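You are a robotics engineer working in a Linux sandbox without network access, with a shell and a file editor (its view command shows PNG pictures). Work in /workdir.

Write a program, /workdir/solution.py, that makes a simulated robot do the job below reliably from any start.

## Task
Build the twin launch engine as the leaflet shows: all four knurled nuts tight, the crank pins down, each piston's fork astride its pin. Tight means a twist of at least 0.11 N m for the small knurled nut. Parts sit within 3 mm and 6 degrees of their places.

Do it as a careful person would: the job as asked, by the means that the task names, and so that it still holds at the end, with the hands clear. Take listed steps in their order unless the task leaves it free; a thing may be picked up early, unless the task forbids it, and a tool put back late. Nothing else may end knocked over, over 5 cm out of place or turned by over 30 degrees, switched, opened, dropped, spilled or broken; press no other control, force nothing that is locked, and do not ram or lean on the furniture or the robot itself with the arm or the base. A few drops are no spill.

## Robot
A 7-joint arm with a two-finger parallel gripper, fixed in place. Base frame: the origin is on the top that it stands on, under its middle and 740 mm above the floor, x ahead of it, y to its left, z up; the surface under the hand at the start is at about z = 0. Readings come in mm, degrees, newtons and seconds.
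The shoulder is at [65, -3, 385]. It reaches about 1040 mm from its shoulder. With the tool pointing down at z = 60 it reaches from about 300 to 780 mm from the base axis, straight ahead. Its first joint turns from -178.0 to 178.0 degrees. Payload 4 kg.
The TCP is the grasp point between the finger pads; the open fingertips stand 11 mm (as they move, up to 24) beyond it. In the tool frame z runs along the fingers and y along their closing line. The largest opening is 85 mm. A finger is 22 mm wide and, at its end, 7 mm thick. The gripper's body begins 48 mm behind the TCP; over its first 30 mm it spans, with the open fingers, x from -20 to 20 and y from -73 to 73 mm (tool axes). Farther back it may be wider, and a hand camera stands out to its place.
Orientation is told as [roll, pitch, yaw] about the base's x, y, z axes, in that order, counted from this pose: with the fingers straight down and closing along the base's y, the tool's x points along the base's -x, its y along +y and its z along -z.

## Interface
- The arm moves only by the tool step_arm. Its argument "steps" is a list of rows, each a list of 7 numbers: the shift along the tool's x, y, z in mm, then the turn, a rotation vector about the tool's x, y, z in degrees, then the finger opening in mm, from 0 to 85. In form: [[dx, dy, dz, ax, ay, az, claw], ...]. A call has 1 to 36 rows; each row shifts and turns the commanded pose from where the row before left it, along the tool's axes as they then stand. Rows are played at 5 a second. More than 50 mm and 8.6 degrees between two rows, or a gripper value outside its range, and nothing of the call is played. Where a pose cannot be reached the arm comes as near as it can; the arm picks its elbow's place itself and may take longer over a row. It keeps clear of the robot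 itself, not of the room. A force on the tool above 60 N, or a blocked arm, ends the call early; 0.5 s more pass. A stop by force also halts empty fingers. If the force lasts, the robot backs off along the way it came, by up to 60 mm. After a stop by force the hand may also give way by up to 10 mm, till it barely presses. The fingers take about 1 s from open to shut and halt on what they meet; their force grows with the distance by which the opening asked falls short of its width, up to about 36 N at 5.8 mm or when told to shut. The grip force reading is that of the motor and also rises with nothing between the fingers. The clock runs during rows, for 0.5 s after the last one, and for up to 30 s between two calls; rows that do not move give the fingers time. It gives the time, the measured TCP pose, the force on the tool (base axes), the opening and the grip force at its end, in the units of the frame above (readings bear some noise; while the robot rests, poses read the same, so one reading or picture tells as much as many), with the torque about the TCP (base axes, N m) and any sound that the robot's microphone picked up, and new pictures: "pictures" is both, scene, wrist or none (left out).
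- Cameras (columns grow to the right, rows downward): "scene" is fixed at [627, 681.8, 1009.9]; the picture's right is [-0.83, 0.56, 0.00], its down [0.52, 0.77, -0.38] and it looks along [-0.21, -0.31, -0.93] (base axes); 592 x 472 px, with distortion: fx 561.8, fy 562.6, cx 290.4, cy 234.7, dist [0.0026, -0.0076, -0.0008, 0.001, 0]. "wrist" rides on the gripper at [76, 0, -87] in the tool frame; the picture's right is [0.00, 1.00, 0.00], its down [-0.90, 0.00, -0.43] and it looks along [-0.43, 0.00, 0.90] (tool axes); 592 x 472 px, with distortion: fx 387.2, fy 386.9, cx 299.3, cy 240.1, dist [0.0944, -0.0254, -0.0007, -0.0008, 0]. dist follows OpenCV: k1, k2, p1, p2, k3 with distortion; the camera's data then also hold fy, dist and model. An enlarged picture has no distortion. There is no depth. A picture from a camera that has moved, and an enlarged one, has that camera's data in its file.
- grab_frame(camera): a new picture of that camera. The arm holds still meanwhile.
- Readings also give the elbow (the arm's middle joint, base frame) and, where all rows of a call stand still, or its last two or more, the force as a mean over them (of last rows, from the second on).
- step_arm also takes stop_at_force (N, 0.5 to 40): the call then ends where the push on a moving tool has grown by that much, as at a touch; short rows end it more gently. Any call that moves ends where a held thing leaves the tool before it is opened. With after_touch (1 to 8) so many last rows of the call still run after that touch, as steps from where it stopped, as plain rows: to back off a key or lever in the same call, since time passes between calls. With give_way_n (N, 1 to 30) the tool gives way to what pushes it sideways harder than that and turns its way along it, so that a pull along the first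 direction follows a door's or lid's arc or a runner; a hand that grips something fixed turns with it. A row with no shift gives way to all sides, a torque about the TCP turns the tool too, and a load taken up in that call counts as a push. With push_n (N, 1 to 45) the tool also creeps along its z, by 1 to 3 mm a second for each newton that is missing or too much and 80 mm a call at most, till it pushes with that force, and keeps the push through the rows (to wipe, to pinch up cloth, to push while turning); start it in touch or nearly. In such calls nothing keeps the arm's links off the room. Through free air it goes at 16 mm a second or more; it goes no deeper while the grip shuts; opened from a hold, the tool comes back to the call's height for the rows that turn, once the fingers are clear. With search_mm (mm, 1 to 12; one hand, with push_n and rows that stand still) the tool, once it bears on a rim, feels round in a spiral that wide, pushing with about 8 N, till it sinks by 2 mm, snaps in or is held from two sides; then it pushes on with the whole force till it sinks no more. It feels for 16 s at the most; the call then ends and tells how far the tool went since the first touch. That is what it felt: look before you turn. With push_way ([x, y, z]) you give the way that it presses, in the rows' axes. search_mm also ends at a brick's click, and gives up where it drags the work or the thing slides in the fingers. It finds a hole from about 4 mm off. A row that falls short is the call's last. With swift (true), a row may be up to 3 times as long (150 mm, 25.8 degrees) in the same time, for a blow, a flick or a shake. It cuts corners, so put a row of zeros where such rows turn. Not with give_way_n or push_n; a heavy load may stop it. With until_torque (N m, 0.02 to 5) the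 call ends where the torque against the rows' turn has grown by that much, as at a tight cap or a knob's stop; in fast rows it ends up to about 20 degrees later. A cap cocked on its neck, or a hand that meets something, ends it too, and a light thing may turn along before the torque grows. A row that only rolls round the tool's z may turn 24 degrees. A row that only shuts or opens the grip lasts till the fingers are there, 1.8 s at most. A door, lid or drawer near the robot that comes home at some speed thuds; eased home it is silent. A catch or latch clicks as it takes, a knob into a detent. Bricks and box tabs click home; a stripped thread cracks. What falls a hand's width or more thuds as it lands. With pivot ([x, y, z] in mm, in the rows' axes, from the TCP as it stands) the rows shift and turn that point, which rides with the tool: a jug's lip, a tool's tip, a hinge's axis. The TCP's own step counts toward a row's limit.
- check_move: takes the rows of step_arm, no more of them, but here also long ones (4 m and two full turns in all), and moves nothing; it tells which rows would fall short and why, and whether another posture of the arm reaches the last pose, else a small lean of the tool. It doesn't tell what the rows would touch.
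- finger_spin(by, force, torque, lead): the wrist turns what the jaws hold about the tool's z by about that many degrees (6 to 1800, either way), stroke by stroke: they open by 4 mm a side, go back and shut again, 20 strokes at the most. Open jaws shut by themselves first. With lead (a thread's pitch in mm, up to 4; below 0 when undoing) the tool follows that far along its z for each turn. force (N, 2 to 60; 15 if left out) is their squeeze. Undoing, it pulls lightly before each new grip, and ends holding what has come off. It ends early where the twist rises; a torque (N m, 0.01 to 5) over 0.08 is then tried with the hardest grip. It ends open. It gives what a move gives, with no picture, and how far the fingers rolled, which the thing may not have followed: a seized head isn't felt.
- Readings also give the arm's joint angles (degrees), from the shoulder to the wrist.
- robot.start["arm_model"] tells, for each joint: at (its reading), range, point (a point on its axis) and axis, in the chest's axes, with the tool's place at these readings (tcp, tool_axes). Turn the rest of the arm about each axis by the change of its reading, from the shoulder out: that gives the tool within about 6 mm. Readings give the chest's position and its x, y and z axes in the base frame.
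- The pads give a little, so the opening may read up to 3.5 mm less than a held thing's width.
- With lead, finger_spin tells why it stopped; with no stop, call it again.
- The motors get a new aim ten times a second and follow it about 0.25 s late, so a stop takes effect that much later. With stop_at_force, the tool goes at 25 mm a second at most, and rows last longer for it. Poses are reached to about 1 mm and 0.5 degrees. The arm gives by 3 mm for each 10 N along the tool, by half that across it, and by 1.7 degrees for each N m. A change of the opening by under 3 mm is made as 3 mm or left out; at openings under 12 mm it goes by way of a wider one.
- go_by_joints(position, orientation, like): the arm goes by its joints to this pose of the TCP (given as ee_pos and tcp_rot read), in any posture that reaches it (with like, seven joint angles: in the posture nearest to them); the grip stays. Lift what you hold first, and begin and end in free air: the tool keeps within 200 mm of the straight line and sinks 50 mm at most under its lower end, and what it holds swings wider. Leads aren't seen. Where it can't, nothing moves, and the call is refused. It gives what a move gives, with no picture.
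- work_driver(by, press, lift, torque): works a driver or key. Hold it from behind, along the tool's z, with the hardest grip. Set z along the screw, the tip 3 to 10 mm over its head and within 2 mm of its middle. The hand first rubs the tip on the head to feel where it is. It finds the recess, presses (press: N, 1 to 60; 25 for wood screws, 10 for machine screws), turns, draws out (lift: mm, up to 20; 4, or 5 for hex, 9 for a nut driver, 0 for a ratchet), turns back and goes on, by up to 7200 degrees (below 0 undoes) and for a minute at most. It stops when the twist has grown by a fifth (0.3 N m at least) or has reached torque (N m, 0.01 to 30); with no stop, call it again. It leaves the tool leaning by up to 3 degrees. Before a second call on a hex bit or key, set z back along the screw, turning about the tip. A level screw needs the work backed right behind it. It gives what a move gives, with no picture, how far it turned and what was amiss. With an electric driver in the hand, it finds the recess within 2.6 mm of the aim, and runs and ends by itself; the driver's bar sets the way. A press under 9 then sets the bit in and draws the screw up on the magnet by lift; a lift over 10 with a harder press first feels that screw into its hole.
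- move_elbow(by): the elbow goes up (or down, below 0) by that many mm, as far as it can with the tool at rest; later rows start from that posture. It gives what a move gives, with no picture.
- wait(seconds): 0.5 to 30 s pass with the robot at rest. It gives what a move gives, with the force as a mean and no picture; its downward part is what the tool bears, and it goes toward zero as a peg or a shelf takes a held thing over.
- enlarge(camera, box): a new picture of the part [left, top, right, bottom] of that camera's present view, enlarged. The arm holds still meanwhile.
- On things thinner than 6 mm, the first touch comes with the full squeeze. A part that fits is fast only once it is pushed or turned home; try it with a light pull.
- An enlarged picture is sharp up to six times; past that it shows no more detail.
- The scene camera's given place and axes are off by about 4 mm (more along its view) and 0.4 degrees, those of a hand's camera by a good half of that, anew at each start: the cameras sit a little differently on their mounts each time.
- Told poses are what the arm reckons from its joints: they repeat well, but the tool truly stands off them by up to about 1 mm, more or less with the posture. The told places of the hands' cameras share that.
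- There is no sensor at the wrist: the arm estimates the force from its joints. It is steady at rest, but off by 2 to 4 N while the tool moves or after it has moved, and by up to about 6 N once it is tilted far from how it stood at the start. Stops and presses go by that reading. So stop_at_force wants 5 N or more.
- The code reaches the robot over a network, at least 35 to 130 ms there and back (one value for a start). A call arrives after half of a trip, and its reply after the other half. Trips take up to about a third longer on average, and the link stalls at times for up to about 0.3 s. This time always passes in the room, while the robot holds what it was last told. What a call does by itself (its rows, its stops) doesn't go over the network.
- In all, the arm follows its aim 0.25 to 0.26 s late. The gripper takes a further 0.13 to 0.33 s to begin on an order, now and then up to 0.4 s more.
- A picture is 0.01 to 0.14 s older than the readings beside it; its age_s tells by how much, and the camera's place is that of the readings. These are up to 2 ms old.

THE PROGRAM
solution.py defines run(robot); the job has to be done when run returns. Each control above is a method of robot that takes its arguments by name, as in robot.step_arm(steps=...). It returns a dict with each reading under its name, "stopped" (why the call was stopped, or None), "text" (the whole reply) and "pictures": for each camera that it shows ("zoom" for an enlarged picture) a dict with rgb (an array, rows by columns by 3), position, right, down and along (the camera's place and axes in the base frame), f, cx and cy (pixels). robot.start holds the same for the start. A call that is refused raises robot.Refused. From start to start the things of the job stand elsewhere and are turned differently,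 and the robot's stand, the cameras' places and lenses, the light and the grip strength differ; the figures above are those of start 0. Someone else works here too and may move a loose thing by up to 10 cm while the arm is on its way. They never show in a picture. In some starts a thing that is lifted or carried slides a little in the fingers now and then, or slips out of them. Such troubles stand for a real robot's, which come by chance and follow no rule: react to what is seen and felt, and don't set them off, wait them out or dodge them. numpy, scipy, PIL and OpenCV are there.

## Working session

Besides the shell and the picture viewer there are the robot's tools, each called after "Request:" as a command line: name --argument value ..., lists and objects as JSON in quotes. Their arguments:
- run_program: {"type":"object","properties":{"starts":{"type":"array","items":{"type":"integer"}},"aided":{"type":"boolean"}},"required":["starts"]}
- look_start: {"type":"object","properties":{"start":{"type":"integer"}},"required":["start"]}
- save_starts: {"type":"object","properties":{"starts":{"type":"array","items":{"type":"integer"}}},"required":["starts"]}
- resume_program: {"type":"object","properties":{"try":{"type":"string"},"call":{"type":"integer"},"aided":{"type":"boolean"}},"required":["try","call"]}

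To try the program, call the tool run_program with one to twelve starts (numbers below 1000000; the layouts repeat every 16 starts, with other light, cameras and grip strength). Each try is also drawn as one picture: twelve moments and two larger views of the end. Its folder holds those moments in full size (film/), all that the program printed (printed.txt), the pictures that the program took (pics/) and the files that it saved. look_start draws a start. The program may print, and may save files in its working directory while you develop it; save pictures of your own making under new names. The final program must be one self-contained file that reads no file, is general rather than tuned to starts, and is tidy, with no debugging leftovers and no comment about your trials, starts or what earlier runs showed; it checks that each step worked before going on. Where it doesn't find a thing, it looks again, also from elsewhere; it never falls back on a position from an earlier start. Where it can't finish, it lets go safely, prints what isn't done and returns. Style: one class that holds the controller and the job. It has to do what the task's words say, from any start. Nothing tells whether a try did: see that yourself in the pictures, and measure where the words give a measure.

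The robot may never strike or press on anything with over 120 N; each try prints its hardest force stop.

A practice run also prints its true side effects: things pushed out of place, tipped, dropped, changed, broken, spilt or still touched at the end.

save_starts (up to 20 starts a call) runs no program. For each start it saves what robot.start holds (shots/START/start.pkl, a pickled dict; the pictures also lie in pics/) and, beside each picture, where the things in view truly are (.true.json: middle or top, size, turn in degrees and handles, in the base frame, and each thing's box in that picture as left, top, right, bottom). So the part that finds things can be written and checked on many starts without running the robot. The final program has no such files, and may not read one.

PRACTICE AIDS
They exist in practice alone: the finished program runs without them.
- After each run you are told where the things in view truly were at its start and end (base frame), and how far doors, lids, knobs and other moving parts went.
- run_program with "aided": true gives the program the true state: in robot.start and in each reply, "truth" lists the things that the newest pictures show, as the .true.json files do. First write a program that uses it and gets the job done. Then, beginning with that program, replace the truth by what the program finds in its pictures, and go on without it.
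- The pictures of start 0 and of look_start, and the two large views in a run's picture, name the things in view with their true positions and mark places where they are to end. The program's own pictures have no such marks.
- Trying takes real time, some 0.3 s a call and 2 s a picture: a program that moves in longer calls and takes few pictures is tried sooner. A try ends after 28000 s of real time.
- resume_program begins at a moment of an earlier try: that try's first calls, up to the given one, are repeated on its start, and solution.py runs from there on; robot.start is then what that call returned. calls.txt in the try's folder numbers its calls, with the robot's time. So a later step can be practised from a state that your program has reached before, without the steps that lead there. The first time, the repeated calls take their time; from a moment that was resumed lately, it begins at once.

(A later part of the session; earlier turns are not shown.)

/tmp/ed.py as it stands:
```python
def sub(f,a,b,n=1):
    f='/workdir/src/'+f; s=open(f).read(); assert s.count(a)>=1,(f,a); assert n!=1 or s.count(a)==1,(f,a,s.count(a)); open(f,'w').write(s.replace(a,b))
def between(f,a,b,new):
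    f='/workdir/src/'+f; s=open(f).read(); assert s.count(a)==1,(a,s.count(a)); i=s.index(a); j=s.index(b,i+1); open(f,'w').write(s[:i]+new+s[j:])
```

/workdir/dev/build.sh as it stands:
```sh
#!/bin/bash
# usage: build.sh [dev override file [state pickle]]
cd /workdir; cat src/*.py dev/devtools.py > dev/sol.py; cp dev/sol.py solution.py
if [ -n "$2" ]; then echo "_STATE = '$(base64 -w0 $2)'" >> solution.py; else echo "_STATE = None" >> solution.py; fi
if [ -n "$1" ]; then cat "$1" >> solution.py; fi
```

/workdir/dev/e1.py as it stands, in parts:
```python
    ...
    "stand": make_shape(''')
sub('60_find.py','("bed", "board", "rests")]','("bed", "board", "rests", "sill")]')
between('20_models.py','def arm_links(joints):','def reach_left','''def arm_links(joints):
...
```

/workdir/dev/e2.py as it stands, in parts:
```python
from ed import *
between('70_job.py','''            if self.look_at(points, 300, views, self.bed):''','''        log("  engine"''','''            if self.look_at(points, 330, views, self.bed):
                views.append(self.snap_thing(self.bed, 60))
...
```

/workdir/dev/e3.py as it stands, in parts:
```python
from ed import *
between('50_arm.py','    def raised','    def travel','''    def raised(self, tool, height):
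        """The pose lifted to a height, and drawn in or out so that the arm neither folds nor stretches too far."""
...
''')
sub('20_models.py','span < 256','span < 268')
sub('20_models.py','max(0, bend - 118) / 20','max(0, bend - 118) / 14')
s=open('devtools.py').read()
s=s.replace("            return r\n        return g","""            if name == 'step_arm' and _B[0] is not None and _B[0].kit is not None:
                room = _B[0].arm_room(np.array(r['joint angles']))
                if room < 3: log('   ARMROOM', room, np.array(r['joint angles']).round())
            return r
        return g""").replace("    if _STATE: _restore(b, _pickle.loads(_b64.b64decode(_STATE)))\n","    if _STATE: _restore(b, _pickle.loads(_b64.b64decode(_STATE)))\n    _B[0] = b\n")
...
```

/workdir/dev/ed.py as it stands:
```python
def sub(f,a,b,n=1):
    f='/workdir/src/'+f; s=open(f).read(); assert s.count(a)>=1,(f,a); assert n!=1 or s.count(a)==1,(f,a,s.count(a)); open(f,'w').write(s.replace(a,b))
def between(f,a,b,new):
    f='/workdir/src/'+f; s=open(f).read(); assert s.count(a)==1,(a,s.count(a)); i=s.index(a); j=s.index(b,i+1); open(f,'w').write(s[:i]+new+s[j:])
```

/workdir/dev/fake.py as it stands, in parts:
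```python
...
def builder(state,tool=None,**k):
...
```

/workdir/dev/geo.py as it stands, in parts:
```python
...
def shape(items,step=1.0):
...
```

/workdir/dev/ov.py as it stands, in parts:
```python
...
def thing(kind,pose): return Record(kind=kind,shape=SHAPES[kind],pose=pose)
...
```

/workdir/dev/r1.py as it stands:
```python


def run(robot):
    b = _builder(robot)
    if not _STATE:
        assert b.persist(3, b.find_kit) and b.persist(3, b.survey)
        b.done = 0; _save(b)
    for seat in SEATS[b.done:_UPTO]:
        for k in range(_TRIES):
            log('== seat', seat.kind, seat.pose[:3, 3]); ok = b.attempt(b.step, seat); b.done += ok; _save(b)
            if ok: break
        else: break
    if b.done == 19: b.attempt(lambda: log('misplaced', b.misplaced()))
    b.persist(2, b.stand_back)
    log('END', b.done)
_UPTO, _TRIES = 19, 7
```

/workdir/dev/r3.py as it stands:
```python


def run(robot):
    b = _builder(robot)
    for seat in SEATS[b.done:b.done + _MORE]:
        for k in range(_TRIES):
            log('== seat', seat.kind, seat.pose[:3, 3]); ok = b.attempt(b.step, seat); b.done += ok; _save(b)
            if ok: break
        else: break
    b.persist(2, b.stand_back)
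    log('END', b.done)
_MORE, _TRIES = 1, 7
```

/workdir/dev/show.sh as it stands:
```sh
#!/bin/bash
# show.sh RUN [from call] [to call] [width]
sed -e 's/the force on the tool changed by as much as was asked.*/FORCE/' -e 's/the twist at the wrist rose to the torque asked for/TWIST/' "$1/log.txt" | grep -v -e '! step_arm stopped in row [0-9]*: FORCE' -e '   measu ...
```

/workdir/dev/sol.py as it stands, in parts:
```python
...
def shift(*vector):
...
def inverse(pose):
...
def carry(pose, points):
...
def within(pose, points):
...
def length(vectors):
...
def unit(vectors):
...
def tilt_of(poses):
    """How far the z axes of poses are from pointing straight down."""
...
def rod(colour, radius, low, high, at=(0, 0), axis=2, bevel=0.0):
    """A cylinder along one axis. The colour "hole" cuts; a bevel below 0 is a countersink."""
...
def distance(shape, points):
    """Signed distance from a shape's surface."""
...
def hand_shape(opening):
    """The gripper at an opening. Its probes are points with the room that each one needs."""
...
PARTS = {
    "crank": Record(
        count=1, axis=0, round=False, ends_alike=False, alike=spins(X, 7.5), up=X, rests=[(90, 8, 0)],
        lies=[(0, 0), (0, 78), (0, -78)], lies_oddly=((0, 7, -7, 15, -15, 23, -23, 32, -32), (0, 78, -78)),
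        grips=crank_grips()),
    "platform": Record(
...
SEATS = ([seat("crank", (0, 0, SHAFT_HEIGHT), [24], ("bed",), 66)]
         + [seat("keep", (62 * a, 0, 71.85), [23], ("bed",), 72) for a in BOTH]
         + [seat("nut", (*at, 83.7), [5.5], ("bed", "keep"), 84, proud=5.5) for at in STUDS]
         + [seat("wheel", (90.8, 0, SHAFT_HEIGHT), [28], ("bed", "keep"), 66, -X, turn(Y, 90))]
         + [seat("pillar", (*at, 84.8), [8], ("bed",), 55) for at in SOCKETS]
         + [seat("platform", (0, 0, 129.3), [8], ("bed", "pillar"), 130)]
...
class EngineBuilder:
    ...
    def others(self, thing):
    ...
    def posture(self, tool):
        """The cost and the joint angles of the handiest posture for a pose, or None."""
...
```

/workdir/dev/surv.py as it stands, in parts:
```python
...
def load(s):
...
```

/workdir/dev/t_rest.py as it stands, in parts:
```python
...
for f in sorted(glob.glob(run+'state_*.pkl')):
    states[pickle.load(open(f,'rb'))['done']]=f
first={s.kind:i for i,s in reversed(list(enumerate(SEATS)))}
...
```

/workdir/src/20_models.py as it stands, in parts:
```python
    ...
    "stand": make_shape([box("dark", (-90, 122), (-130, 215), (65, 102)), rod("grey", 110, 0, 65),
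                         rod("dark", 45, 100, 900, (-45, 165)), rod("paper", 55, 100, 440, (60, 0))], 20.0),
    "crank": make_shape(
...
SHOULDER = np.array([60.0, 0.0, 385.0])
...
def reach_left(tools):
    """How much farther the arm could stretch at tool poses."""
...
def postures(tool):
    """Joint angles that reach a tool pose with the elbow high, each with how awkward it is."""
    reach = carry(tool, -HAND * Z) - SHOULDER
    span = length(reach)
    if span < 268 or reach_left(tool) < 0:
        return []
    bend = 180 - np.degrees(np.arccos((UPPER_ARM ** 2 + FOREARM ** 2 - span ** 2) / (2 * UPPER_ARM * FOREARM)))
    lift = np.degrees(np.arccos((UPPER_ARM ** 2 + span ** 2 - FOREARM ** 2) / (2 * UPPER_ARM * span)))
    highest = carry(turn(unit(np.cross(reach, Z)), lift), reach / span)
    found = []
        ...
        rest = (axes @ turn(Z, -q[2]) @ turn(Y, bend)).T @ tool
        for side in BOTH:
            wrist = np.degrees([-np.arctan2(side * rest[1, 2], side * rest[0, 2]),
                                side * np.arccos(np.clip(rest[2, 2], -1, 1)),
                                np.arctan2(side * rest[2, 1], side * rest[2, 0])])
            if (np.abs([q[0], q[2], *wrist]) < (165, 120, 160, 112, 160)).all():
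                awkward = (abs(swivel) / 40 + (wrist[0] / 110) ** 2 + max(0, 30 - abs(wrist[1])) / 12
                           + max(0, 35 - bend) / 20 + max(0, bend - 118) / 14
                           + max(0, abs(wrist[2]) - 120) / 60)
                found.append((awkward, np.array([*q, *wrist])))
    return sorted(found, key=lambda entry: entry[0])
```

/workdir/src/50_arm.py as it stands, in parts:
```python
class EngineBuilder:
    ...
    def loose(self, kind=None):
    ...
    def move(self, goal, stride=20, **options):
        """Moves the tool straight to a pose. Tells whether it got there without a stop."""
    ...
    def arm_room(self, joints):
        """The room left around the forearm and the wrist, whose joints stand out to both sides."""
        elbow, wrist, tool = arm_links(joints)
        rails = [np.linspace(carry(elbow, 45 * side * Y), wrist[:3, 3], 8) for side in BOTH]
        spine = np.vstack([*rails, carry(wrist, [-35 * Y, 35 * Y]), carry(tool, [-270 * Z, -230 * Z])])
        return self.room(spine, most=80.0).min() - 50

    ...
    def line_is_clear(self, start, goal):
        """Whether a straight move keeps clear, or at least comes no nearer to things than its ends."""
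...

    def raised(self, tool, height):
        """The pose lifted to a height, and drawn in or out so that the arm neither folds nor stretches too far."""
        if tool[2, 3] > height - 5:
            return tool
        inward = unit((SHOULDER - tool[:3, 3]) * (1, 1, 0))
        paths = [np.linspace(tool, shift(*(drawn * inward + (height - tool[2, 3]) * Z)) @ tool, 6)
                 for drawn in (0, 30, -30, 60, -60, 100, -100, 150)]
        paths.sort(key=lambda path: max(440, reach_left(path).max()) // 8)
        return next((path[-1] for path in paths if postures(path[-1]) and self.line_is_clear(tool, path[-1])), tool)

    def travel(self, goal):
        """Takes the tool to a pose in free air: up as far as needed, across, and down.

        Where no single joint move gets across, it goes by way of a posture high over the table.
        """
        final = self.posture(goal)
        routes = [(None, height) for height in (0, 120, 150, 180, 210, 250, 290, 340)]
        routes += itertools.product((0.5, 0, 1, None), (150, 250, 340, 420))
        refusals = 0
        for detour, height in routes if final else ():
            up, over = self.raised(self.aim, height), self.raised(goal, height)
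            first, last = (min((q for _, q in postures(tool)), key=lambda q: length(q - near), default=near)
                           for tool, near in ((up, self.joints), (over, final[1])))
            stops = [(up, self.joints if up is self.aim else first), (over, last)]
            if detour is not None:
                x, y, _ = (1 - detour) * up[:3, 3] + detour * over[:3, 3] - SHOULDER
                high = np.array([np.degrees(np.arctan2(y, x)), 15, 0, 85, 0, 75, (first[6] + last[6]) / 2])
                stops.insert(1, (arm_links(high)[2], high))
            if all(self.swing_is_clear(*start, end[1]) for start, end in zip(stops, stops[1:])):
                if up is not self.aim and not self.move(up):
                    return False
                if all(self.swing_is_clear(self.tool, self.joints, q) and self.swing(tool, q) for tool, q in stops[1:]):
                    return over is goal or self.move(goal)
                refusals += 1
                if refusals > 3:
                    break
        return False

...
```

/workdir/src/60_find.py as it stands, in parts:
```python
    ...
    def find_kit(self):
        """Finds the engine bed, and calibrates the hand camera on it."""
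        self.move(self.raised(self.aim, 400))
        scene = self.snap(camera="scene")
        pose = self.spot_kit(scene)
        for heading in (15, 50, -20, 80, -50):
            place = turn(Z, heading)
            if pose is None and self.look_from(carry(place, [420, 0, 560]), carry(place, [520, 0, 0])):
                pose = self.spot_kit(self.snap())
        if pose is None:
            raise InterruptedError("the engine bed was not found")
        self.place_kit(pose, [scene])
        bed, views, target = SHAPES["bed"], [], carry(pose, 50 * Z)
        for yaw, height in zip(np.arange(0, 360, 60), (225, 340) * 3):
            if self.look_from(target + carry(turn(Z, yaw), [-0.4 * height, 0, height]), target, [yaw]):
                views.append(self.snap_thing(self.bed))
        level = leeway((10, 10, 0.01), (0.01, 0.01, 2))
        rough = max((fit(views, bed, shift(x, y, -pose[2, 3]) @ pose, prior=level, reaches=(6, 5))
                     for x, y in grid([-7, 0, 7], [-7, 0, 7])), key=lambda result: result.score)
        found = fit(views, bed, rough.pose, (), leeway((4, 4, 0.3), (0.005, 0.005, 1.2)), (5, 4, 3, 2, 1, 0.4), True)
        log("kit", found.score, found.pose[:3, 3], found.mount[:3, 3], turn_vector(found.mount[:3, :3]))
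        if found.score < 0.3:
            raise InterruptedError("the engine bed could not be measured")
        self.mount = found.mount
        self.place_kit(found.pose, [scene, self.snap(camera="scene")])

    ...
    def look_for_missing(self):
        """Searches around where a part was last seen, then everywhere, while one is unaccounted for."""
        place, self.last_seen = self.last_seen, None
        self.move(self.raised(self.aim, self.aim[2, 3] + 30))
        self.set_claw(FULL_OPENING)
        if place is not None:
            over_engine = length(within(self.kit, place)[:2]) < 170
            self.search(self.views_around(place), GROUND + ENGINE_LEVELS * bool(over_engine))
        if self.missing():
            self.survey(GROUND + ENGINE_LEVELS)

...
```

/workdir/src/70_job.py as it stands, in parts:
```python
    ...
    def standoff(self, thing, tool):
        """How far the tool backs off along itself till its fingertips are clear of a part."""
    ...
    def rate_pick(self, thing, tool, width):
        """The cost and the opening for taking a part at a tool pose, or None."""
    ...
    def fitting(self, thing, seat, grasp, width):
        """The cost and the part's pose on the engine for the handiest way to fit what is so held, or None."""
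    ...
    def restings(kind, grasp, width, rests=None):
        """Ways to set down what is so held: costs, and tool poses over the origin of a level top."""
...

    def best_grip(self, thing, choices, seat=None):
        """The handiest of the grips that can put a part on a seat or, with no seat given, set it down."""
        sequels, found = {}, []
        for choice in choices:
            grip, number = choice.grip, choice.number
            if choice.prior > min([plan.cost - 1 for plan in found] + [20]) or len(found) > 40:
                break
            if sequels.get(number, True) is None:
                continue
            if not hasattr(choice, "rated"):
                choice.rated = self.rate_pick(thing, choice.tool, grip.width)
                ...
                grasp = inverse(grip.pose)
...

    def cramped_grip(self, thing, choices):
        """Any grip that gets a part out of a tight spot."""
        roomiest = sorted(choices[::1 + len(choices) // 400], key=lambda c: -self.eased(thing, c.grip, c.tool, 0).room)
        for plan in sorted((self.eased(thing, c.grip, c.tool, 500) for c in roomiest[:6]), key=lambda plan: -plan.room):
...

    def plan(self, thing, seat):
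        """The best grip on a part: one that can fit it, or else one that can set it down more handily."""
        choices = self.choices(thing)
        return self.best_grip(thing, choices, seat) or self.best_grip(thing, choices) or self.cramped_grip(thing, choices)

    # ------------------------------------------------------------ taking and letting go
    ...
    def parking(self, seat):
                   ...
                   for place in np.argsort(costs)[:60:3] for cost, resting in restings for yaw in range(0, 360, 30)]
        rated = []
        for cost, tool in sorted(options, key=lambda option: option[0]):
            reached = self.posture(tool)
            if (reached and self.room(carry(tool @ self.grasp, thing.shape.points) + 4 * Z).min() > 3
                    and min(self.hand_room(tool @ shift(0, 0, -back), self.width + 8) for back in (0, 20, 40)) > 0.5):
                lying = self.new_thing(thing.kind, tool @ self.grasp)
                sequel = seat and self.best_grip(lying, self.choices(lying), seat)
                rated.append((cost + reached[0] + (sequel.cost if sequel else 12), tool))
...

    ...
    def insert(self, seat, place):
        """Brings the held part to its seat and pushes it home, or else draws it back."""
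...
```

```bash
cd /workdir; cp -r src bak/src_047; cd dev; cat > /tmp/e.py <<'E'
from ed import *
sub('20_models.py','rod("dark", 45, 100, 900, (-45, 165))','rod("dark", 33, 100, 1000, (-45, 165))')
sub('20_models.py','''    """Joint angles that reach a tool pose with the elbow high, each with how awkward it is."""''','''    """Joint angles that reach a tool pose, each with how awkward it is: best with the elbow high and off the mast."""''')
sub('20_models.py','''                           + max(0, abs(wrist[2]) - 120) / 60)''','''                           + max(0, abs(wrist[2]) - 120) / 60 + max(0, q[0] - 76) / 8)''')
sub('50_arm.py','''        """The room left around the forearm and the wrist, whose joints stand out to both sides."""''','''        """The room left around the arm, whose elbow and wrist stand out to both sides."""''')
sub('50_arm.py','''        spine = np.vstack([*rails, carry(wrist, [-35 * Y, 35 * Y]), carry(tool, [-270 * Z, -230 * Z])])
''','''        spine = np.vstack([np.linspace(SHOULDER, elbow[:3, 3], 9)[4:], *rails, carry(wrist, [-35 * Y, 35 * Y]),
                           carry(tool, [-270 * Z, -230 * Z])])
''')
between('50_arm.py','    def raised(self, tool, height):','    def travel(self, goal):','''    def raised(self, tool, joints, height):
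        """A pose lifted to a height, drawn in or out so that the arm neither folds nor meets things; and its joints."""
        inward, least = unit((SHOULDER - tool[:3, 3]) * (1, 1, 0)), min(0, self.arm_room(joints) - 2)
        paths = [np.linspace(tool, shift(*(drawn * inward + (height - tool[2, 3]) * Z)) @ tool, 6)
                 for drawn in (0, 30, -30, 60, -60, 100, -100, 150) if tool[2, 3] < height - 5]
        for path in sorted(paths, key=lambda path: max(440, reach_left(path).max()) // 8):
            near = min((q for _, q in postures(path[-1])), key=lambda q: length(q - joints), default=None)
            if near is not None and self.arm_room(near) > least and self.line_is_clear(tool, path[-1]):
                return path[-1], near
        return tool, joints

    def rise(self, height):
        self.move(self.raised(self.aim, self.joints, height)[0])

''')
sub('50_arm.py','''            up, over = self.raised(self.aim, height), self.raised(goal, height)
            first, last = (min((q for _, q in postures(tool)), key=lambda q: length(q - near), default=near)
                           for tool, near in ((up, self.joints), (over, final[1])))
            stops = [(up, self.joints if up is self.aim else first), (over, last)]
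''','''            stops = [self.raised(self.aim, self.joints, height), self.raised(goal, final[1], height)]
            (up, first), (over, last) = stops
''')
sub('60_find.py','self.move(self.raised(self.aim, 400))','self.rise(400)')
sub('60_find.py','self.move(self.raised(self.aim, self.aim[2, 3] + 30))','self.rise(self.aim[2, 3] + 30)')
sub('70_job.py','self.move(self.raised(self.aim, 400))','self.rise(400)')
E
PYTHONPATH=. python /tmp/e.py; grep -n "raised" ../src/*.py; cd ..; dev/build.sh dev/r1.py; cd dev; export OMP_NUM_THREADS=1 OPENBLAS_NUM_THREADS=1; cat t_all.py; cat > /tmp/t2.py <<'E'
import sys; sys.path.insert(0,'/workdir/dev')
from fake import *
f='../runs/047_start69/state_0753.pkl'; s=pickle.load(open(f,'rb'))
b=builder(f,s['aim'],joints=s['joints'],opening=49)
t=min(b.loose('cylinder'),key=lambda t:length(t.pose[:3,3]-b.kit[:3,3]))
t.pose=[p for k,p in pickle.load(open('../runs/047_start69/state_0777.pkl','rb'))['former'] if k=='cylinder'][0]
p=b.plan(t,SEATS[13]); goal=p.tool@shift(0,0,-b.standoff(t,p.tool))
print(p.cost,p.direct,tilt_of(p.tool),within(b.kit,goal[:3,3]),[(round(c,1),q.round(),round(b.arm_room(q))) for c,q in postures(goal)][:2])
print(b.travel(goal),b.robot.trace)
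f='../runs/047_start69/state_0836.pkl'; s=pickle.load(open(f,'rb'))
b=builder(f,s['aim'],joints=s['joints'],opening=49)
t=b.loose('cylinder')[0]; p=b.plan(t,SEATS[14]); goal=p.tool@shift(0,0,-b.standoff(t,p.tool))
print(b.travel(goal),b.robot.trace)
E
python /tmp/t2.py; cat /tmp/b.txt | tail -n +9
```

```text
../src/50_arm.py:161:    def raised(self, tool, joints, height):
../src/50_arm.py:173:        self.move(self.raised(self.aim, self.joints, height)[0])
../src/50_arm.py:185:            stops = [self.raised(self.aim, self.joints, height), self.raised(goal, final[1], height)]
import sys; sys.path.insert(0,'/workdir/dev')
from surv import *
from fake import Fake
import sol
sol.log=lambda *a: None
def offline(s, detect=True):
    b=EngineBuilder(Fake(shift(400,0,350)@FINGERS_DOWN)); d=load(s); b.kit=d.kit; b.mount=d.mount; b.wood=wood_colour(d.far,d.kit)
    if detect:
        b.things=[b.new_thing(t.kind,t.pose) for t in d.things]; b.bed=b.things[1]; b.search(d.far,GROUND)
        pickle.dump([(t.kind,t.pose) for t in b.things if t.kind!='cloth'],open(f'/tmp/det{s}.pkl','wb'))
    else:
        b.things=[b.new_thing(k,p) for k,p in pickle.load(open(f'/tmp/det{s}.pkl','rb'))]; b.bed=b.things[1]; b.things.append(b.new_thing("sill",b.kit))
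    return b,d
if __name__=='__main__':
  for s in map(int,sys.argv[2:]):
    t0=time.time(); b,d=offline(s, sys.argv[1]=='det'); out='L%d %.0fs missing %s: '%(s,time.time()-t0,b.missing())
    p,R=bedframe(s); T=[(t['name'],within(frame(p,R),np.array(t['centre'],float))) for t in things(s)]
    NM=dict(crank='crank',keep='keep',wheel='wheel',cylinder='lagged',head='head')
    for t in b.loose():
        if t.kind in NM:
            m=within(b.kit,carry(t.pose,t.shape.middle)); e=min([m-q for n,q in T if NM[t.kind] in n],key=length)
            if length(e)>3: out+='[ERR %s %s] '%(t.kind,e.round())
    for seat in SEATS:
        if not b.loose(seat.kind): continue
        t=min(b.loose(seat.kind),key=lambda t:length(t.pose[:3,3]-b.kit[:3,3])); t0=time.time()
        lv=squared(t.kind,t.pose)
        if lv is not None: t.pose=lv
        p=b.plan(t,seat)
        if p is None or not p.direct or p.cost>5 or time.time()-t0>8:
            out+='%s%s l%.0f %s (%.0fs) | '%(seat.kind,within(b.kit,t.pose[:3,3]).round().astype(int).tolist(),lean_of(t.kind,t.pose),p and '%.1f%s w%.0f+%.0f t%.0f'%(p.cost,'' if p.direct else ' PARK',p.width,p.opening-p.width,angle_between(p.tool[:3,2],-Z)),time.time()-t0)
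        t.pose=b.kit@seat.pose; t.seat=seat
    print(out,flush=True)
8.968122952795664 False 15.031964169631172 [192.95 162.22  80.97] [(np.float64(1.7), array([ 50.,  48., -28., 124.,  43.,  36., 158.]), 30), (np.float64(2.0), array([ 35.,  57., -50., 124.,  60.,  51., 141.]), 30)]
True [('step', array([375., 421., 210.])), ('swing', array([182., 257., 210.]), array([ 25.,  42., -66., 120.,  41.,  66., 155.])), ('step', array([182., 257.,  81.]))]
True [('step', array([ 33., 419., 150.])), ('swing', array([ 32., 417., 150.]), array([  72.,   40.,  -32.,  111.,   33.,   38., -105.])), ('step', array([ 32., 417., 100.]))]
wheel [0. 0. 1.] (-260, -140, 12) 0 ; pick(0,w72)->set(0) lean 0->0 ; direct(60) 210s
```

```bash
cd /workdir/dev; pkill -f t_rest.py; cat > /tmp/e.py <<'E'
from ed import *
between('70_job.py','    def best_grip(self, thing, choices, seat=None):','    def cramped_grip','''    def best_grip(self, thing, seat, sequels):
        """The handiest of the grips that can put a part on a seat or, with no seat given, set it down.

        How each grip goes on from there is kept in sequels.
        """
        found = []
        for choice in self.choices(thing):
            grip, number = choice.grip, choice.number
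            if choice.prior > min([plan.cost - 1 for plan in found] + [20]) or len(found) > 40:
                break
            if number not in sequels:
                grasp = inverse(grip.pose)
                sequels[number] = (self.fitting(thing, seat, grasp, grip.width) if seat else
                                   next(iter(self.restings(thing.kind, grasp, grip.width)), None))
            rated = sequels[number] and self.rate_pick(thing, choice.tool, grip.width)
            if rated:
                found.append(Record(cost=choice.prior + rated[0] + sequels[number][0], tool=choice.tool,
                                    width=grip.width, opening=rated[1], direct=seat is not None))
        return min(found, key=lambda plan: plan.cost, default=None)

''')
sub('70_job.py','''    def cramped_grip(self, thing, choices):
        """Any grip that gets a part out of a tight spot."""
''','''    def cramped_grip(self, thing):
        """Any grip that gets a part out of a tight spot."""
        choices = self.choices(thing)
''')
sub('70_job.py','''        choices = self.choices(thing)
        return self.best_grip(thing, choices, seat) or self.best_grip(thing, choices) or self.cramped_grip(thing, choices)
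''','''        return self.best_grip(thing, seat, {}) or self.best_grip(thing, None, {}) or self.cramped_grip(thing)
''')
sub('70_job.py','''        rated = []
        for cost, tool in sorted(options, key=lambda option: option[0]):
            reached = self.posture(tool)
            if (reached''','''        rated, sequels = [], {}
        for cost, tool in sorted(options, key=lambda option: option[0]):
            reached = self.posture(tool)
            if (reached''')
sub('70_job.py','self.best_grip(lying, self.choices(lying), seat)','self.best_grip(lying, seat, sequels)')
E
PYTHONPATH=. python /tmp/e.py; cd ..; dev/build.sh dev/r1.py; cd dev; export OMP_NUM_THREADS=1 OPENBLAS_NUM_THREADS=1; (timeout 570 python t_rest.py wheel platform crank pillar > /tmp/a.txt 2>&1 &  timeout 570 python t_rest.py head nut > /tmp/b.txt 2>&1; wait); cat /tmp/a.txt /tmp/b.txt
```

```text
wheel [0. 0. 1.] (-260, -140, 12) 0 ; pick(0,w72)->set(0) lean 0->0 ; direct(60) 104s
wheel [0. 0. 1.] (270, -60, 12) 0 ; direct(60) 13s
wheel [1. 0. 0.] (-260, -140, 12) 90 ; direct(15) 3s
wheel [1. 0. 0.] (270, -60, 12) 90 ; direct(15) 2s
Traceback (most recent call last):
  File "/workdir/dev/t_rest.py", line 31, in <module>
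    t=b.loose(kind)[0]
      ~~~~~~~~~~~~~^^^
IndexError: list index out of range
head [ 0.  0. -1.] (-260, -140, 12) 0 ; direct(0) 2s
head [ 0.  0. -1.] (270, -60, 12) 0 ; direct(0) 2s
head [0. 0. 1.] (-260, -140, 12) 180 ; pick(0,w38)->set(60) lean 120->135 ; pick(15,w38)->set(30) lean 90->90 ; direct(30) 77s
head [0. 0. 1.] (270, -60, 12) 180 ; pick(0,w38)->set(60) lean 120->135 ; pick(15,w38)->set(30) lean 90->90 ; direct(30) 80s
head [0.71 0.   0.71] (-260, -140, 12) 135 ; pick(15,w38)->set(30) lean 90->90 ; direct(45) 93s
head [0.71 0.   0.71] (270, -60, 12) 135 ; pick(15,w38)->set(50) lean 100->90 ; direct(30) 47s
head [ 1.  0. -0.] (-260, -140, 12) 90 ; direct(45) 15s
head [ 1.  0. -0.] (270, -60, 12) 90 ; direct(33) 26s
nut [0. 0. 1.] (-260, -140, 12) 180 ; pick(15,w17)->set(55) lean 110->90 ; direct(30) 40s
nut [0. 0. 1.] (270, -60, 12) 180 ; pick(15,w17)->set(55) lean 110->90 ; direct(30) 38s
nut [ 0.  0. -1.] (-260, -140, 12) 0 ; direct(0) 2s
nut [ 0.  0. -1.] (270, -60, 12) 0 ; direct(0) 2s
nut [1. 0. 0.] (-260, -140, 12) 90 ; direct(21) 17s
nut [1. 0. 0.] (270, -60, 12) 90 ; pick(15,w17)->set(15) lean 90->90 ; direct(45) 73s
```

```bash
cd /workdir/dev; sed -i "s/states\[pickle.load(open(f,'rb'))\['done'\]\]=f/states.setdefault(pickle.load(open(f,'rb'))['done'],f)/" t_rest.py; export OMP_NUM_THREADS=1 OPENBLAS_NUM_THREADS=1; cp sol.py /tmp/sol_keep.py; (nohup python t_rest.py platform crank pillar > /tmp/a.txt 2>&1 &); sleep 8; cd ..; ls runs/047_start75/state*; sed -i 's/^_MORE, _TRIES = .*/_MORE, _TRIES = 3, 7/' dev/r3.py; dev/build.sh dev/r3.py runs/047_start75/state_0329.pkl 2>&1 | head
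```

```text
runs/047_start75/state_0051.pkl
runs/047_start75/state_0180.pkl
runs/047_start75/state_0217.pkl
runs/047_start75/state_0258.pkl
runs/047_start75/state_0327.pkl
runs/047_start75/state_0356.pkl
runs/047_start75/state_0379.pkl
runs/047_start75/state_0402.pkl
runs/047_start75/state_0425.pkl
runs/047_start75/state_0448.pkl
runs/047_start75/state_0473.pkl
runs/047_start75/state_0496.pkl
base64: runs/047_start75/state_0329.pkl: No such file or directory
```

```bash
cd /workdir; dev/build.sh dev/r3.py runs/047_start75/state_0327.pkl
```

```text
(no output)
```

Request:
resume_program --try "047_start75" --call 327

```text
start 75: the program ran to its end; ended at 1537 s after 302 calls; force stops 0; side effects: none; picture: runs/049_start75/film.png
truly, at the start (base frame, mm): bright twin crank middle [376.0, 349.0, 21.0], turned 179.0 degrees; brass bearing keep middle [803.0, 392.0, 15.0], turned -147.0 degrees; brass bearing keep middle [731.0, 302.0, 18.0], turned 105.0 degrees; maroon disc wheel middle [329.0, 408.0, 48.0], turned -93.0 degrees; turned pillar middle [628.0, 363.0, 61.0], turned -180.0 degrees; turned pillar middle [628.0, 313.0, 61.0], turned -180.0 degrees; turned pillar middle [581.0, 363.0, 61.0], turned -180.0 degrees; turned pillar middle [581.0, 313.0, 61.0], turned -180.0 degrees; maroon cylinder platform middle [687.0, 213.0, 24.0], turned -180.0 degrees; lagged cylinder middle [187.0, 257.0, 38.0], turned -82.0 degrees; fork-ended piston middle [230.0, 220.0, 87.0], turned -180.0 degrees; brass gland head middle [174.0, 396.0, 23.0], turned -138.0 degrees; lagged cylinder middle [66.0, 254.0, 38.0], turned -11.0 degrees; fork-ended piston middle [140.0, 220.0, 87.0], turned -180.0 degrees; brass gland head middle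 [139.0, 474.0, 13.0], turned 12.0 degrees; small knurled nut middle [740.0, 441.0, 18.0], turned 165.0 degrees
truly, at the end (base frame, mm): bright twin crank middle [412.0, 271.0, 62.0], turned 180.0 degrees; brass bearing keep middle [363.0, 270.0, 72.0], turned -179.0 degrees; brass bearing keep middle [487.0, 270.0, 72.0], turned 180.0 degrees; maroon disc wheel middle [325.0, 412.0, 48.0], turned -130.0 degrees; turned pillar middle [628.0, 363.0, 61.0], turned -180.0 degrees; turned pillar middle [628.0, 313.0, 61.0], turned -180.0 degrees; turned pillar middle [581.0, 363.0, 61.0], turned -180.0 degrees; turned pillar middle [581.0, 313.0, 61.0], turned -180.0 degrees; maroon cylinder platform middle [687.0, 213.0, 24.0], turned -180.0 degrees; lagged cylinder middle [187.0, 257.0, 38.0], turned -82.0 degrees; fork-ended piston middle [227.0, 220.0, 87.0], turned -180.0 degrees; brass gland head middle [174.0, 396.0, 23.0], turned -138.0 degrees; lagged cylinder middle [66.0, 254.0, 38.0], turned -11.0 degrees; fork-ended piston middle [140.0, 220.0, 87.0], turned -180.0 degrees; brass gland head middle [139.0, 474.0, 13.0], turned 12.0 degrees; small knurled nut middle [363.0, 291.0, 84.0], turned 57.0 degrees
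```

```bash
cd /workdir; dev/show.sh runs/049_start75 327 640 150 | grep -v -E "guide|measure" | head -80; cat /tmp/a.txt
```

```text
330 == seat nut [-62.0 21.0 83.7]
339 inspect nut 2 [-289.6 149.6 5.69] 180.00 0.57 0.96 (0.84 179.91)
339 plan (11.17 False 16.90 28.90 15.00)
345   pre 0.48 1.00 [-0.25 -0.73 0.00]
347   closed 16.80 16.90 36.70
350   hand 16.80 0.58 0.95 (0 0 0) [0.81 0.31 -1.13] [0.06 0.52 -0.02]
350   park [-169.0 96.1 36.1] 109.48
355   hand 16.80 0.58 0.92 (0 0 0) [0.07 0.02 -0.09] [0.02 0.27 -0.01]
359 == seat nut [-62.0 21.0 83.7]
368 inspect nut 2 [-161.2 84.0 21.0] 90.00 0.58 0.93 (5.39 19.53)
368 plan (7.28 True 16.90 28.90 15.13)
372   pre 0.58 1.00 [0.03 0.38 0.00]
374   closed 16.80 16.90 36.90
377   hand 16.80 0.60 1.00 (0 0 0) [-0.47 0.32 -0.15] [0.01 -0.44 0.04]
382   hand 16.80 0.64 1.00 (0 0 0) [0.12 0.00 -0.13] [0.00 0.31 0.01]
386   hand 16.80 0.63 0.99 (0 0 0) [-0.02 0.00 0.04] [-0.01 0.01 -0.03]
391   stop [-0.14 0.29 -0.05] (0.90 3.00 4.70)
391   home nut -0.12 [-0.14 0.29 -0.05] (0.90 3.00 4.70)
396   sits 0.64 0.99 [0.50 -0.49 0.66] 0.96 0.89 0.64 0.63 97.22
402   nut 0.62 5.62 [0.80 1.03 41.4] (-0.10 0.30 0.70)
406   nut 0.63 4.71 [-0.14 0.09 23.1] (-1.30 0.00 -0.10)
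410   nut 0.63 4.01 [0.04 -0.40 23.5] (-0.60 1.10 0.50)
414   nut 0.62 3.17 [-0.09 -0.23 23.7] (0.30 1.50 1.10)
418   nut 0.63 2.49 [0.22 -0.20 23.8] (-0.30 0.20 0.80)
420    ! finger_spin fingers rolled: 622.0 | strokes: 5 | stopped: TWIST
423   nut 0.57 1.46 [0.33 0.66 23.3] (-1.10 0.20 1.20)
424 == seat nut [62.0 -21.0 83.7]
433 inspect nut 2 [-315.3 -171.6 18.24] 0.00 0.58 0.99 (0.46 0.85)
433 plan (4.22 True 16.90 28.90 15.00)
437   pre 0.49 0.99 [-0.34 -0.15 -0.00]
439   closed 16.80 16.90 36.60
442   hand 16.80 0.54 1.00 (0 0 0) [-0.84 0.30 0.60] [0.06 -0.65 0.02]
447   hand 16.80 0.49 0.88 (0 0 0) [-0.13 0.03 0.30] [0.01 0.90 0.00]
451   hand 16.80 0.47 0.85 (0 0 0) [0.14 0.00 -0.36] [0.01 -1.21 0.00]
456   home nut -0.67 [-0.66 -0.06 0.51] (-1.10 0.10 5.10)
461   sits 0.51 0.95 [-0.15 0.05 -0.25] 0.29 0.92 0.51 0.50 102.21
467   nut 0.59 5.60 [0.83 1.19 41.8] (-0.70 2.10 1.60)
471   nut 0.59 4.98 [-0.41 -0.14 23.3] (0.20 0.80 0.70)
475   nut 0.60 4.05 [0.62 0.16 22.9] (0.00 2.40 0.70)
479   nut 0.59 3.25 [0.43 0.09 24.1] (0.40 1.60 0.30)
483   nut 0.59 2.26 [0.05 -0.16 23.8] (-0.90 0.40 0.30)
485    ! finger_spin fingers rolled: 632.0 | strokes: 5 | stopped: TWIST
488   nut 0.62 0.95 [1.19 0.14 23.8] (-0.80 0.60 0.70)
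489 == seat nut [62.0 21.0 83.7]
498 inspect nut 2 [-400.8 36.1 6.70] 180.00 0.54 0.94 (0.89 177.61)
498 plan (12.29 False 16.90 20.90 15.00)
504   pre 0.49 0.78 [-0.30 0.35 0.00]
506   closed 16.80 16.90 36.60
509   hand 16.80 0.60 0.93 (0 0 0) [-0.08 0.29 0.63] [-0.10 -2.45 0.02]
509   park [127.9 -120.0 37.1] 107.45
510   ref 4 [19.00 74.0 -2.00 15.00 8.00 78.0 156.0] [64.0 49.0 -27.0 133.0 -57.0 -76.0 14.00]
510   ref 3 [19.00 74.0 -2.00 15.00 8.00 78.0 156.0] [41.0 62.0 -15.00 74.0 -25.0 1.00 85.0]
514 TROUBLE the arm found no free way
514 == seat nut [62.0 21.0 83.7]
514   park [112.9 -135.0 37.1] 107.45
514 TROUBLE the arm found no free way
514 == seat nut [62.0 21.0 83.7]
514   park [127.7 -140.5 37.1] 107.45
515    ! go_by_joints stops so far: 1
516    ! wait stops so far: 1
517   hand 16.80 0.55 0.92 (0 0 0) [0.67 -0.00 -0.05] [-0.14 8.65 0.06]
519    ! step_arm stops so far: 2
520 == seat nut [62.0 21.0 83.7]
521    ! step_arm stops so far: 2
523    ! go_by_joints stops so far: 2
524    ! wait stops so far: 2
526    ! go_by_joints stops so far: 2
527    ! wait stops so far: 2
528 inspect nut 2 [82.3 -120.4 101.9] 97.48 0.25 0.09 (12.98 161.98)
528 TROUBLE the nut is no longer where it was
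528 == seat nut [62.0 21.0 83.7]
529    ! step_arm stops so far: 2
531    ! go_by_joints stops so far: 2
546    ! step_arm stops so far: 2
547    ! go_by_joints stops so far: 2
548    ! step_arm stops so far: 2
549    ! wait stops so far: 2
551    ! step_arm stops so far: 2
552    ! go_by_joints stops so far: 2
553    ! step_arm stops so far: 2
platform [0. 0. 1.] (-260, -140, 12) 0 ; direct(0) 1s
platform [0. 0. 1.] (270, -60, 12) 0 ; direct(0) 4s
platform [0. 1. 0.] (-260, -140, 12) 90 ; NO PLAN 0s
platform [0. 1. 0.] (270, -60, 12) 90 ; NO PLAN 0s
platform [1. 0. 0.] (-260, -140, 12) 90 ; direct(60) 3s
platform [1. 0. 0.] (270, -60, 12) 90 ; direct(45) 2s
crank [ 0.   -0.98 -0.21] (-260, -140, 12) 90 ; direct(5) 1s
crank [ 0.   -0.98 -0.21] (270, -60, 12) 90 ; direct(13) 3s
crank [ 0.    0.98 -0.21] (-260, -140, 12) 90 ; direct(3) 1s
crank [ 0.    0.98 -0.21] (270, -60, 12) 90 ; direct(12) 2s
crank [0.   0.25 0.97] (-260, -140, 12) 90 ; direct(1) 1s
crank [0.   0.25 0.97] (270, -60, 12) 90 ; direct(12) 1s
crank [ 0.   -0.15  0.99] (-260, -140, 12) 90 ; direct(1) 1s
crank [ 0.   -0.15  0.99] (270, -60, 12) 90 ; direct(12) 1s
crank [ 0.    0.05 -1.  ] (-260, -140, 12) 90 ; direct(3) 1s
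crank [ 0.    0.05 -1.  ] (270, -60, 12) 90 ; direct(12) 1s
crank [-1. -0. -0.] (-260, -140, 12) 0 ; NO PLAN 0s
crank [-1. -0. -0.] (270, -60, 12) 0 ; NO PLAN 0s
crank [ 1.  0. -0.] (-260, -140, 12) 180 ; NO PLAN 0s
crank [ 1.  0. -0.] (270, -60, 12) 180 ; NO PLAN 0s
pillar [1. 0. 0.] (-260, -140, 12) 90 ; pick(0,w12)->set(0) lean 90->90 ; pick(0,w12)->set(0) lean 90->90 ; pick(0,w12)->set(0) lean 90->90 ; pick(0,w12)->set(0) lean 90->90 171s
pillar [1. 0. 0.] (270, -60, 12) 90 ; direct(15) 10s
pillar [0. 0. 1.] (-260, -140, 12) 0 ; direct(0) 1s
pillar [0. 0. 1.] (270, -60, 12) 0 ; direct(0) 1s
```

```bash
cd /workdir; grep -n -E "^(509|51[0-9]|52[0-1])\|" runs/049_start75/log.txt | cut -c1-330; sed -n 506,523p runs/049_start75/calls.txt; cat dev/show.sh; dev/show.sh runs/049_start75 554 640 150 | grep -v -E "guide|measure|stops so far" | head -30
```

```text
60:509|624   hand 16.80 0.60 0.93 (0 0 0) [-0.08 0.29 0.63] [-0.10 -2.45 0.02]
61:509|644   park [127.9 -120.0 37.1] 107.45
62:510|652    ! refused go_by_joints it found no way there; nothing moved
63:510|652   ref 4 [19.00 74.0 -2.00 15.00 8.00 78.0 156.0] [64.0 49.0 -27.0 133.0 -57.0 -76.0 14.00]
64:510|653    ! refused go_by_joints it found no way there; nothing moved
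65:510|653   ref 3 [19.00 74.0 -2.00 15.00 8.00 78.0 156.0] [41.0 62.0 -15.00 74.0 -25.0 1.00 85.0]
66:514|661    ! step_arm stops so far: 1 | stopped in row 8: the arm was blocked (hand on something outside); the commanded pose is now the measured one
67:514|661 TROUBLE the arm found no free way
68:514|661 == seat nut [62.0 21.0 83.7]
69:514|682   park [112.9 -135.0 37.1] 107.45
70:514|682 TROUBLE the arm found no free way
71:514|682 == seat nut [62.0 21.0 83.7]
72:514|702   park [127.7 -140.5 37.1] 107.45
73:515|738    ! go_by_joints stops so far: 1
74:516|740    ! wait stops so far: 1
75:517|740   hand 16.80 0.55 0.92 (0 0 0) [0.67 -0.00 -0.05] [-0.14 8.65 0.06]
76:518|743    ! step_arm stops so far: 2 | stopped in row 4: the arm was blocked (hand on something outside); the commanded pose is now the measured one
77:519|744    ! step_arm stops so far: 2
78:520|744    ! step_arm stops so far: 2
79:520|744 == seat nut [62.0 21.0 83.7]
80:521|745    ! step_arm stops so far: 2
506 1245.2 s step_arm
507 1247.4 s step_arm
508 1248.5 s wait
509 1248.7 s enlarge
510 1271.7 s step_arm
511 1276.9 s go_by_joints
512 1280.2 s go_by_joints
513 1285.1 s go_by_joints
514 1287.8 s step_arm
515 1321.3 s go_by_joints
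516 1322.5 s wait
517 1322.7 s enlarge
518 1324.5 s step_arm
519 1326.2 s step_arm
520 1327.5 s step_arm
521 1329.6 s step_arm
522 1330.7 s step_arm
523 1339.1 s go_by_joints
#!/bin/bash
# show.sh RUN [from call] [to call] [width]
sed -e 's/the force on the tool changed by as much as was asked.*/FORCE/' -e 's/the twist at the wrist rose to the torque asked for/TWIST/' "$1/log.txt" | grep -v -e '! step_arm stopped in row [0-9]*: FORCE' -e '   measure (' -e '   level ' -e 'stops so far: [0-9]*, the hardest at [0-9]* N$' -e refused -e ' found [a-z]* \[' | awk -F'|' -v a=${2:-0} -v b=${3:-99999} '$1>=a && $1<=b' | sed -e 's/|[0-9]* / /' | uniq -f1 | cut -c1-${4:-150}
555 inspect nut 2 [61.3 -69.0 20.9] 90.00 0.62 0.97 (0.83 2.13)
555 plan (11.15 True 16.90 28.90 19.64)
561   pre 0.56 0.80 [-0.07 -0.12 0.00]
563   closed 16.80 16.90 37.20
566   hand 16.80 0.60 0.76 (0 0 0) [0.09 0.33 -0.08] [0.02 -0.78 0.09]
571   hand 16.80 0.67 0.97 (0 0 0) [0.09 0.01 -0.04] [0.01 0.57 0.03]
575   hand 16.80 0.66 0.97 (0 0 0) [-0.00 0.00 -0.02] [-0.00 -0.03 -0.00]
578   stop [5.28 -0.32 -1.26] (1.90 3.20 3.60)
580 TROUBLE the nut did not go home
580 == seat nut [62.0 21.0 83.7]
585   hand 16.80 0.67 0.96 (0 0 0) [-0.04 0.00 0.10] [0.01 0.08 0.03]
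589   hand 16.80 0.66 0.97 (0 0 0) [0.03 -0.01 -0.05] [0.01 -0.03 0.03]
592   stop [5.34 -0.30 -1.43] (2.00 4.20 2.90)
596   stop [4.86 0.19 -1.28] (1.70 3.10 2.10)
597   stop [4.95 0.19 -1.30] (1.60 3.10 2.40)
597   home nut 5.12 [4.95 0.19 -1.30] (1.60 3.10 2.40)
598 TROUBLE the nut did not go home
598 == seat nut [62.0 21.0 83.7]
603   hand 16.80 0.67 0.96 (0 0 0) [-0.01 0.00 0.07] [0.01 0.12 0.02]
607   hand 16.80 0.66 0.96 (0 0 0) [0.03 0.00 -0.07] [0.00 -0.08 0.02]
610   stop [5.09 -0.03 -1.53] (1.00 3.90 2.30)
613   stop [4.62 0.10 -1.35] (1.50 3.40 1.60)
615   stop [4.23 0.09 -1.25] (2.00 3.10 0.90)
616   stop [4.16 0.09 -1.12] (2.30 3.90 1.60)
616   home nut 4.31 [4.16 0.09 -1.12] (2.30 3.90 1.60)
617 TROUBLE the nut did not go home
617   park [-9.85 -115.5 43.3] 90.14
622   hand 16.80 0.63 0.99 (0 0 0) [-0.10 -0.00 0.21] [0.01 0.07 0.04]
627 END 6
```

View /workdir/runs/049_start75/film.png

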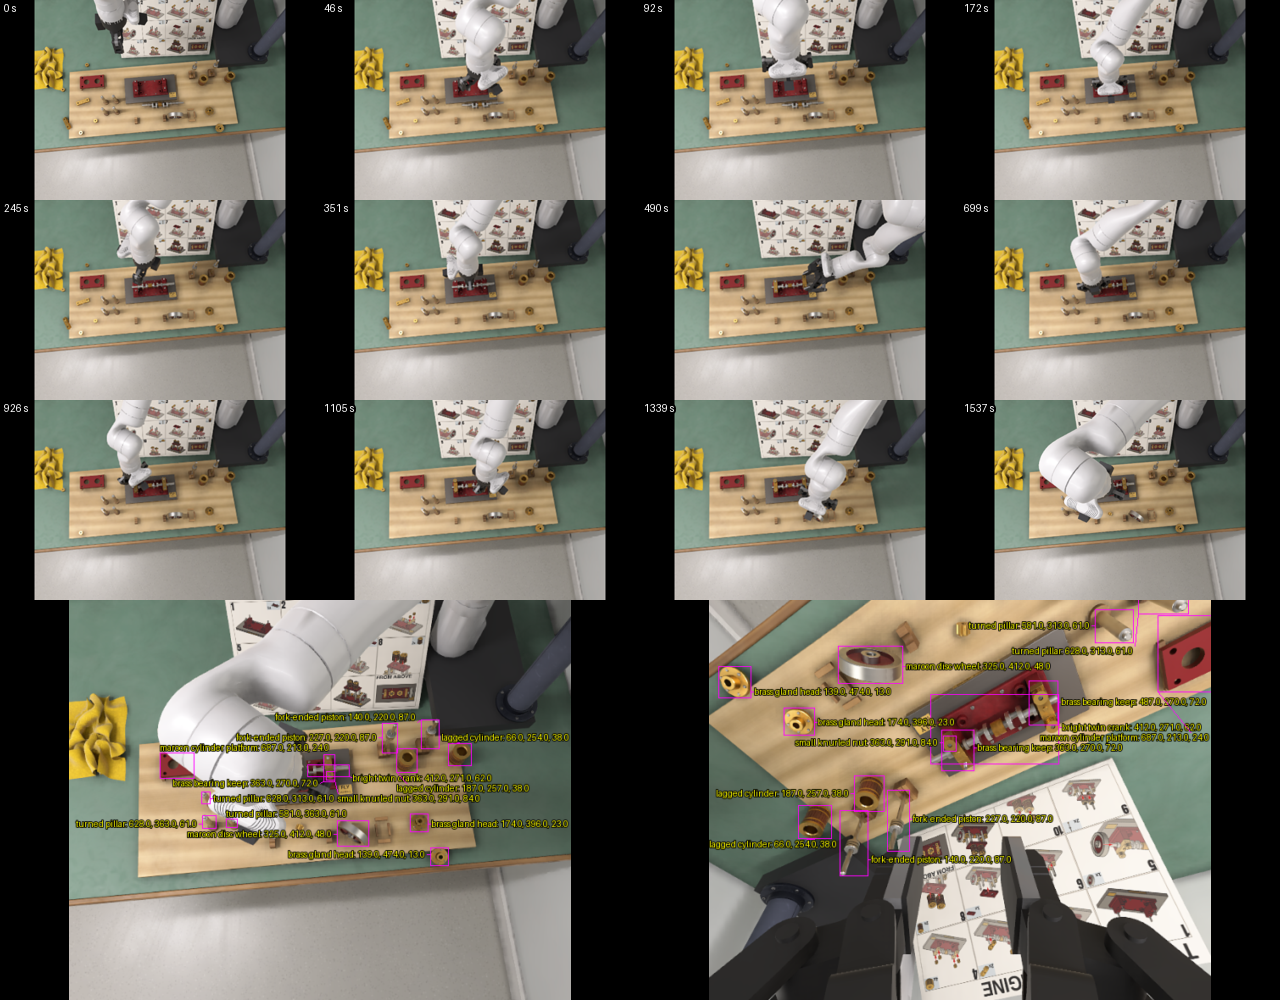

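```bash
cd /workdir; ls runs/049_start75/state*; grep -E "^(57[0-9]|58[0-9]|59[0-9]|6[01][0-9])\|.*stopped" runs/049_start75/log.txt | cut -c1-200; cd dev; export OMP_NUM_THREADS=1 OPENBLAS_NUM_THREADS=1; cat > near.py <<'E'
import sys
from fake import *
def report(b,tool,q,opening):
    h=hand_shape(round(opening)); pts=carry(tool,h.probes); out=[]
    for t in b.others(None):
        d=distance(t.shape,within(t.pose,pts)); i=d.argmin()
        e=carry(t.pose,t.shape.points); out.append((round(d[i],1),t.kind,h.probes[i].round().tolist(),within(b.kit,t.pose[:3,3]).round().tolist()))
    print('tcp',within(b.kit,tool[:3,3]).round(),'tilt',round(tilt_of(tool)),'x',(tool[:3,0]@b.kit[:3,:3]).round(2),'z',(tool[:3,2]@b.kit[:3,:3]).round(2),'q',np.round(q),'armroom',round(b.arm_room(np.array(q))))
    for o in sorted(out)[:4]: print('   ',o)
    for t in b.others(None):
        if t.kind in PARTS:
            p=within(tool,carry(t.pose,t.shape.points)); p=p[(p[:,2]<-60)]
            if len(p):
                r=np.hypot(p[:,0],p[:,1]); i=r.argmin()
                if r[i]<110: print('    in tool frame',t.kind,p[i].round(),round(r[i]))
if __name__=='__main__':
  for f in sys.argv[1:]:
    s=pickle.load(open(f,'rb')); b=builder(f,s['aim'],joints=s['joints'],opening=s['opening']); report(b,s['aim'],s['joints'],s['opening'])
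E
python near.py ../runs/049_start75/state_05{14,20,80,98}.pkl
```

```text
runs/049_start75/state_0359.pkl
runs/049_start75/state_0424.pkl
runs/049_start75/state_0489.pkl
runs/049_start75/state_0514.pkl
runs/049_start75/state_0520.pkl
runs/049_start75/state_0528.pkl
runs/049_start75/state_0580.pkl
runs/049_start75/state_0598.pkl
runs/049_start75/state_0617.pkl
578|817    ! step_arm stops so far: 2 | stopped in row 5: the force on the tool changed by as much as was asked; the commanded pose now lies on the row's line, as far along as the tool got
592|831    ! step_arm stops so far: 2 | stopped in row 5: the force on the tool changed by as much as was asked; the commanded pose now lies on the row's line, as far along as the tool got
594|846    ! step_arm the tool went since the first touch: [0.6, -0.4, -0.2] | stops so far: 2 | stopped in row 3: it sank and bears again, or is held from two sides; the commanded pose is now the mea
596|850    ! step_arm stops so far: 2 | stopped in row 5: the force on the tool changed by as much as was asked; the commanded pose now lies on the row's line, as far along as the tool got
597|853    ! step_arm stops so far: 2 | stopped in row 7: the force on the tool changed by as much as was asked; the commanded pose now lies on the row's line, as far along as the tool got
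610|863    ! step_arm stops so far: 2 | stopped in row 6: the force on the tool changed by as much as was asked; the commanded pose now lies on the row's line, as far along as the tool got
612|878    ! step_arm the tool went since the first touch: [0.4, -0.2, -0.5] | stops so far: 2 | stopped in row 3: it sank and bears again, or is held from two sides; the commanded pose is now the mea
613|880    ! step_arm stops so far: 2 | stopped in row 2: the force on the tool changed by as much as was asked; the commanded pose now lies on the row's line, as far along as the tool got
615|884    ! step_arm stops so far: 2 | stopped in row 5: the force on the tool changed by as much as was asked; the commanded pose now lies on the row's line, as far along as the tool got
616|888    ! step_arm stops so far: 2 | stopped in row 8: the force on the tool changed by as much as was asked; the commanded pose now lies on the row's line, as far along as the tool got
tcp [ 122. -132.  102.] tilt 67 x [-0.34 -0.2   0.92] z [-0.79 -0.47 -0.39] q [  74.   77.  -19.  134.  -51. -100.  -11.] armroom 28
    (np.float64(33.9), 'piston', [-18.0, 43.0, -231.0], [285.0, 50.0, 12.0])
    (np.float64(46.9), 'cylinder', [-68.0, 20.0, -121.0], [238.0, 13.0, 12.0])
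    (np.float64(52.0), 'head', [-68.0, -20.0, -82.0], [251.0, -126.0, 11.0])
    (np.float64(59.3), 'board', [-68.0, 18.0, -80.0], [0.0, 0.0, 0.0])
    in tool frame piston [ -38.   70. -237.] 80
tcp [ 126. -141.  107.] tilt 70 x [-0.27  0.21  0.94] z [-0.81  0.48 -0.34] q [  75.   81.  -30.   74. -105. -106.   12.] armroom 30
    (np.float64(16.8), 'nut', [2.0, 15.0, 24.0], [91.0, -119.0, 92.0])
    (np.float64(58.2), 'board', [-68.0, 18.0, -80.0], [0.0, 0.0, 0.0])
    (np.float64(62.6), 'rests', [-68.0, 18.0, -80.0], [0.0, 0.0, 0.0])
    (np.float64(63.4), 'head', [-68.0, 20.0, -82.0], [251.0, -126.0, 11.0])
tcp [ 62.  -3. 106.] tilt 75 x [-0.    0.25  0.97] z [ 0.    0.97 -0.25] q [  76.   91.   39.   47.    1.  111. -138.] armroom 30
    (np.float64(3.3), 'nut', [-18.0, -10.0, -14.0], [62.0, -21.0, 84.0])
    (np.float64(6.3), 'bed', [-10.0, -8.0, 24.0], [0.0, 0.0, 0.0])
    (np.float64(11.7), 'keep', [-11.0, -9.0, 24.0], [62.0, -0.0, 72.0])
    (np.float64(19.1), 'crank', [-11.0, -16.0, 14.0], [-0.0, 0.0, 66.0])
tcp [ 62.  -3. 106.] tilt 75 x [-0.01  0.25  0.97] z [ 0.01  0.97 -0.25] q [  75.   91.   39.   46.    1.  112. -138.] armroom 30
    (np.float64(3.6), 'nut', [-18.0, -10.0, -14.0], [62.0, -21.0, 84.0])
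    (np.float64(6.6), 'bed', [-10.0, -8.0, 24.0], [0.0, 0.0, 0.0])
    (np.float64(11.7), 'keep', [-11.0, -9.0, 24.0], [62.0, -0.0, 72.0])
    (np.float64(19.0), 'crank', [-11.0, -16.0, 14.0], [-0.0, 0.0, 66.0])
```

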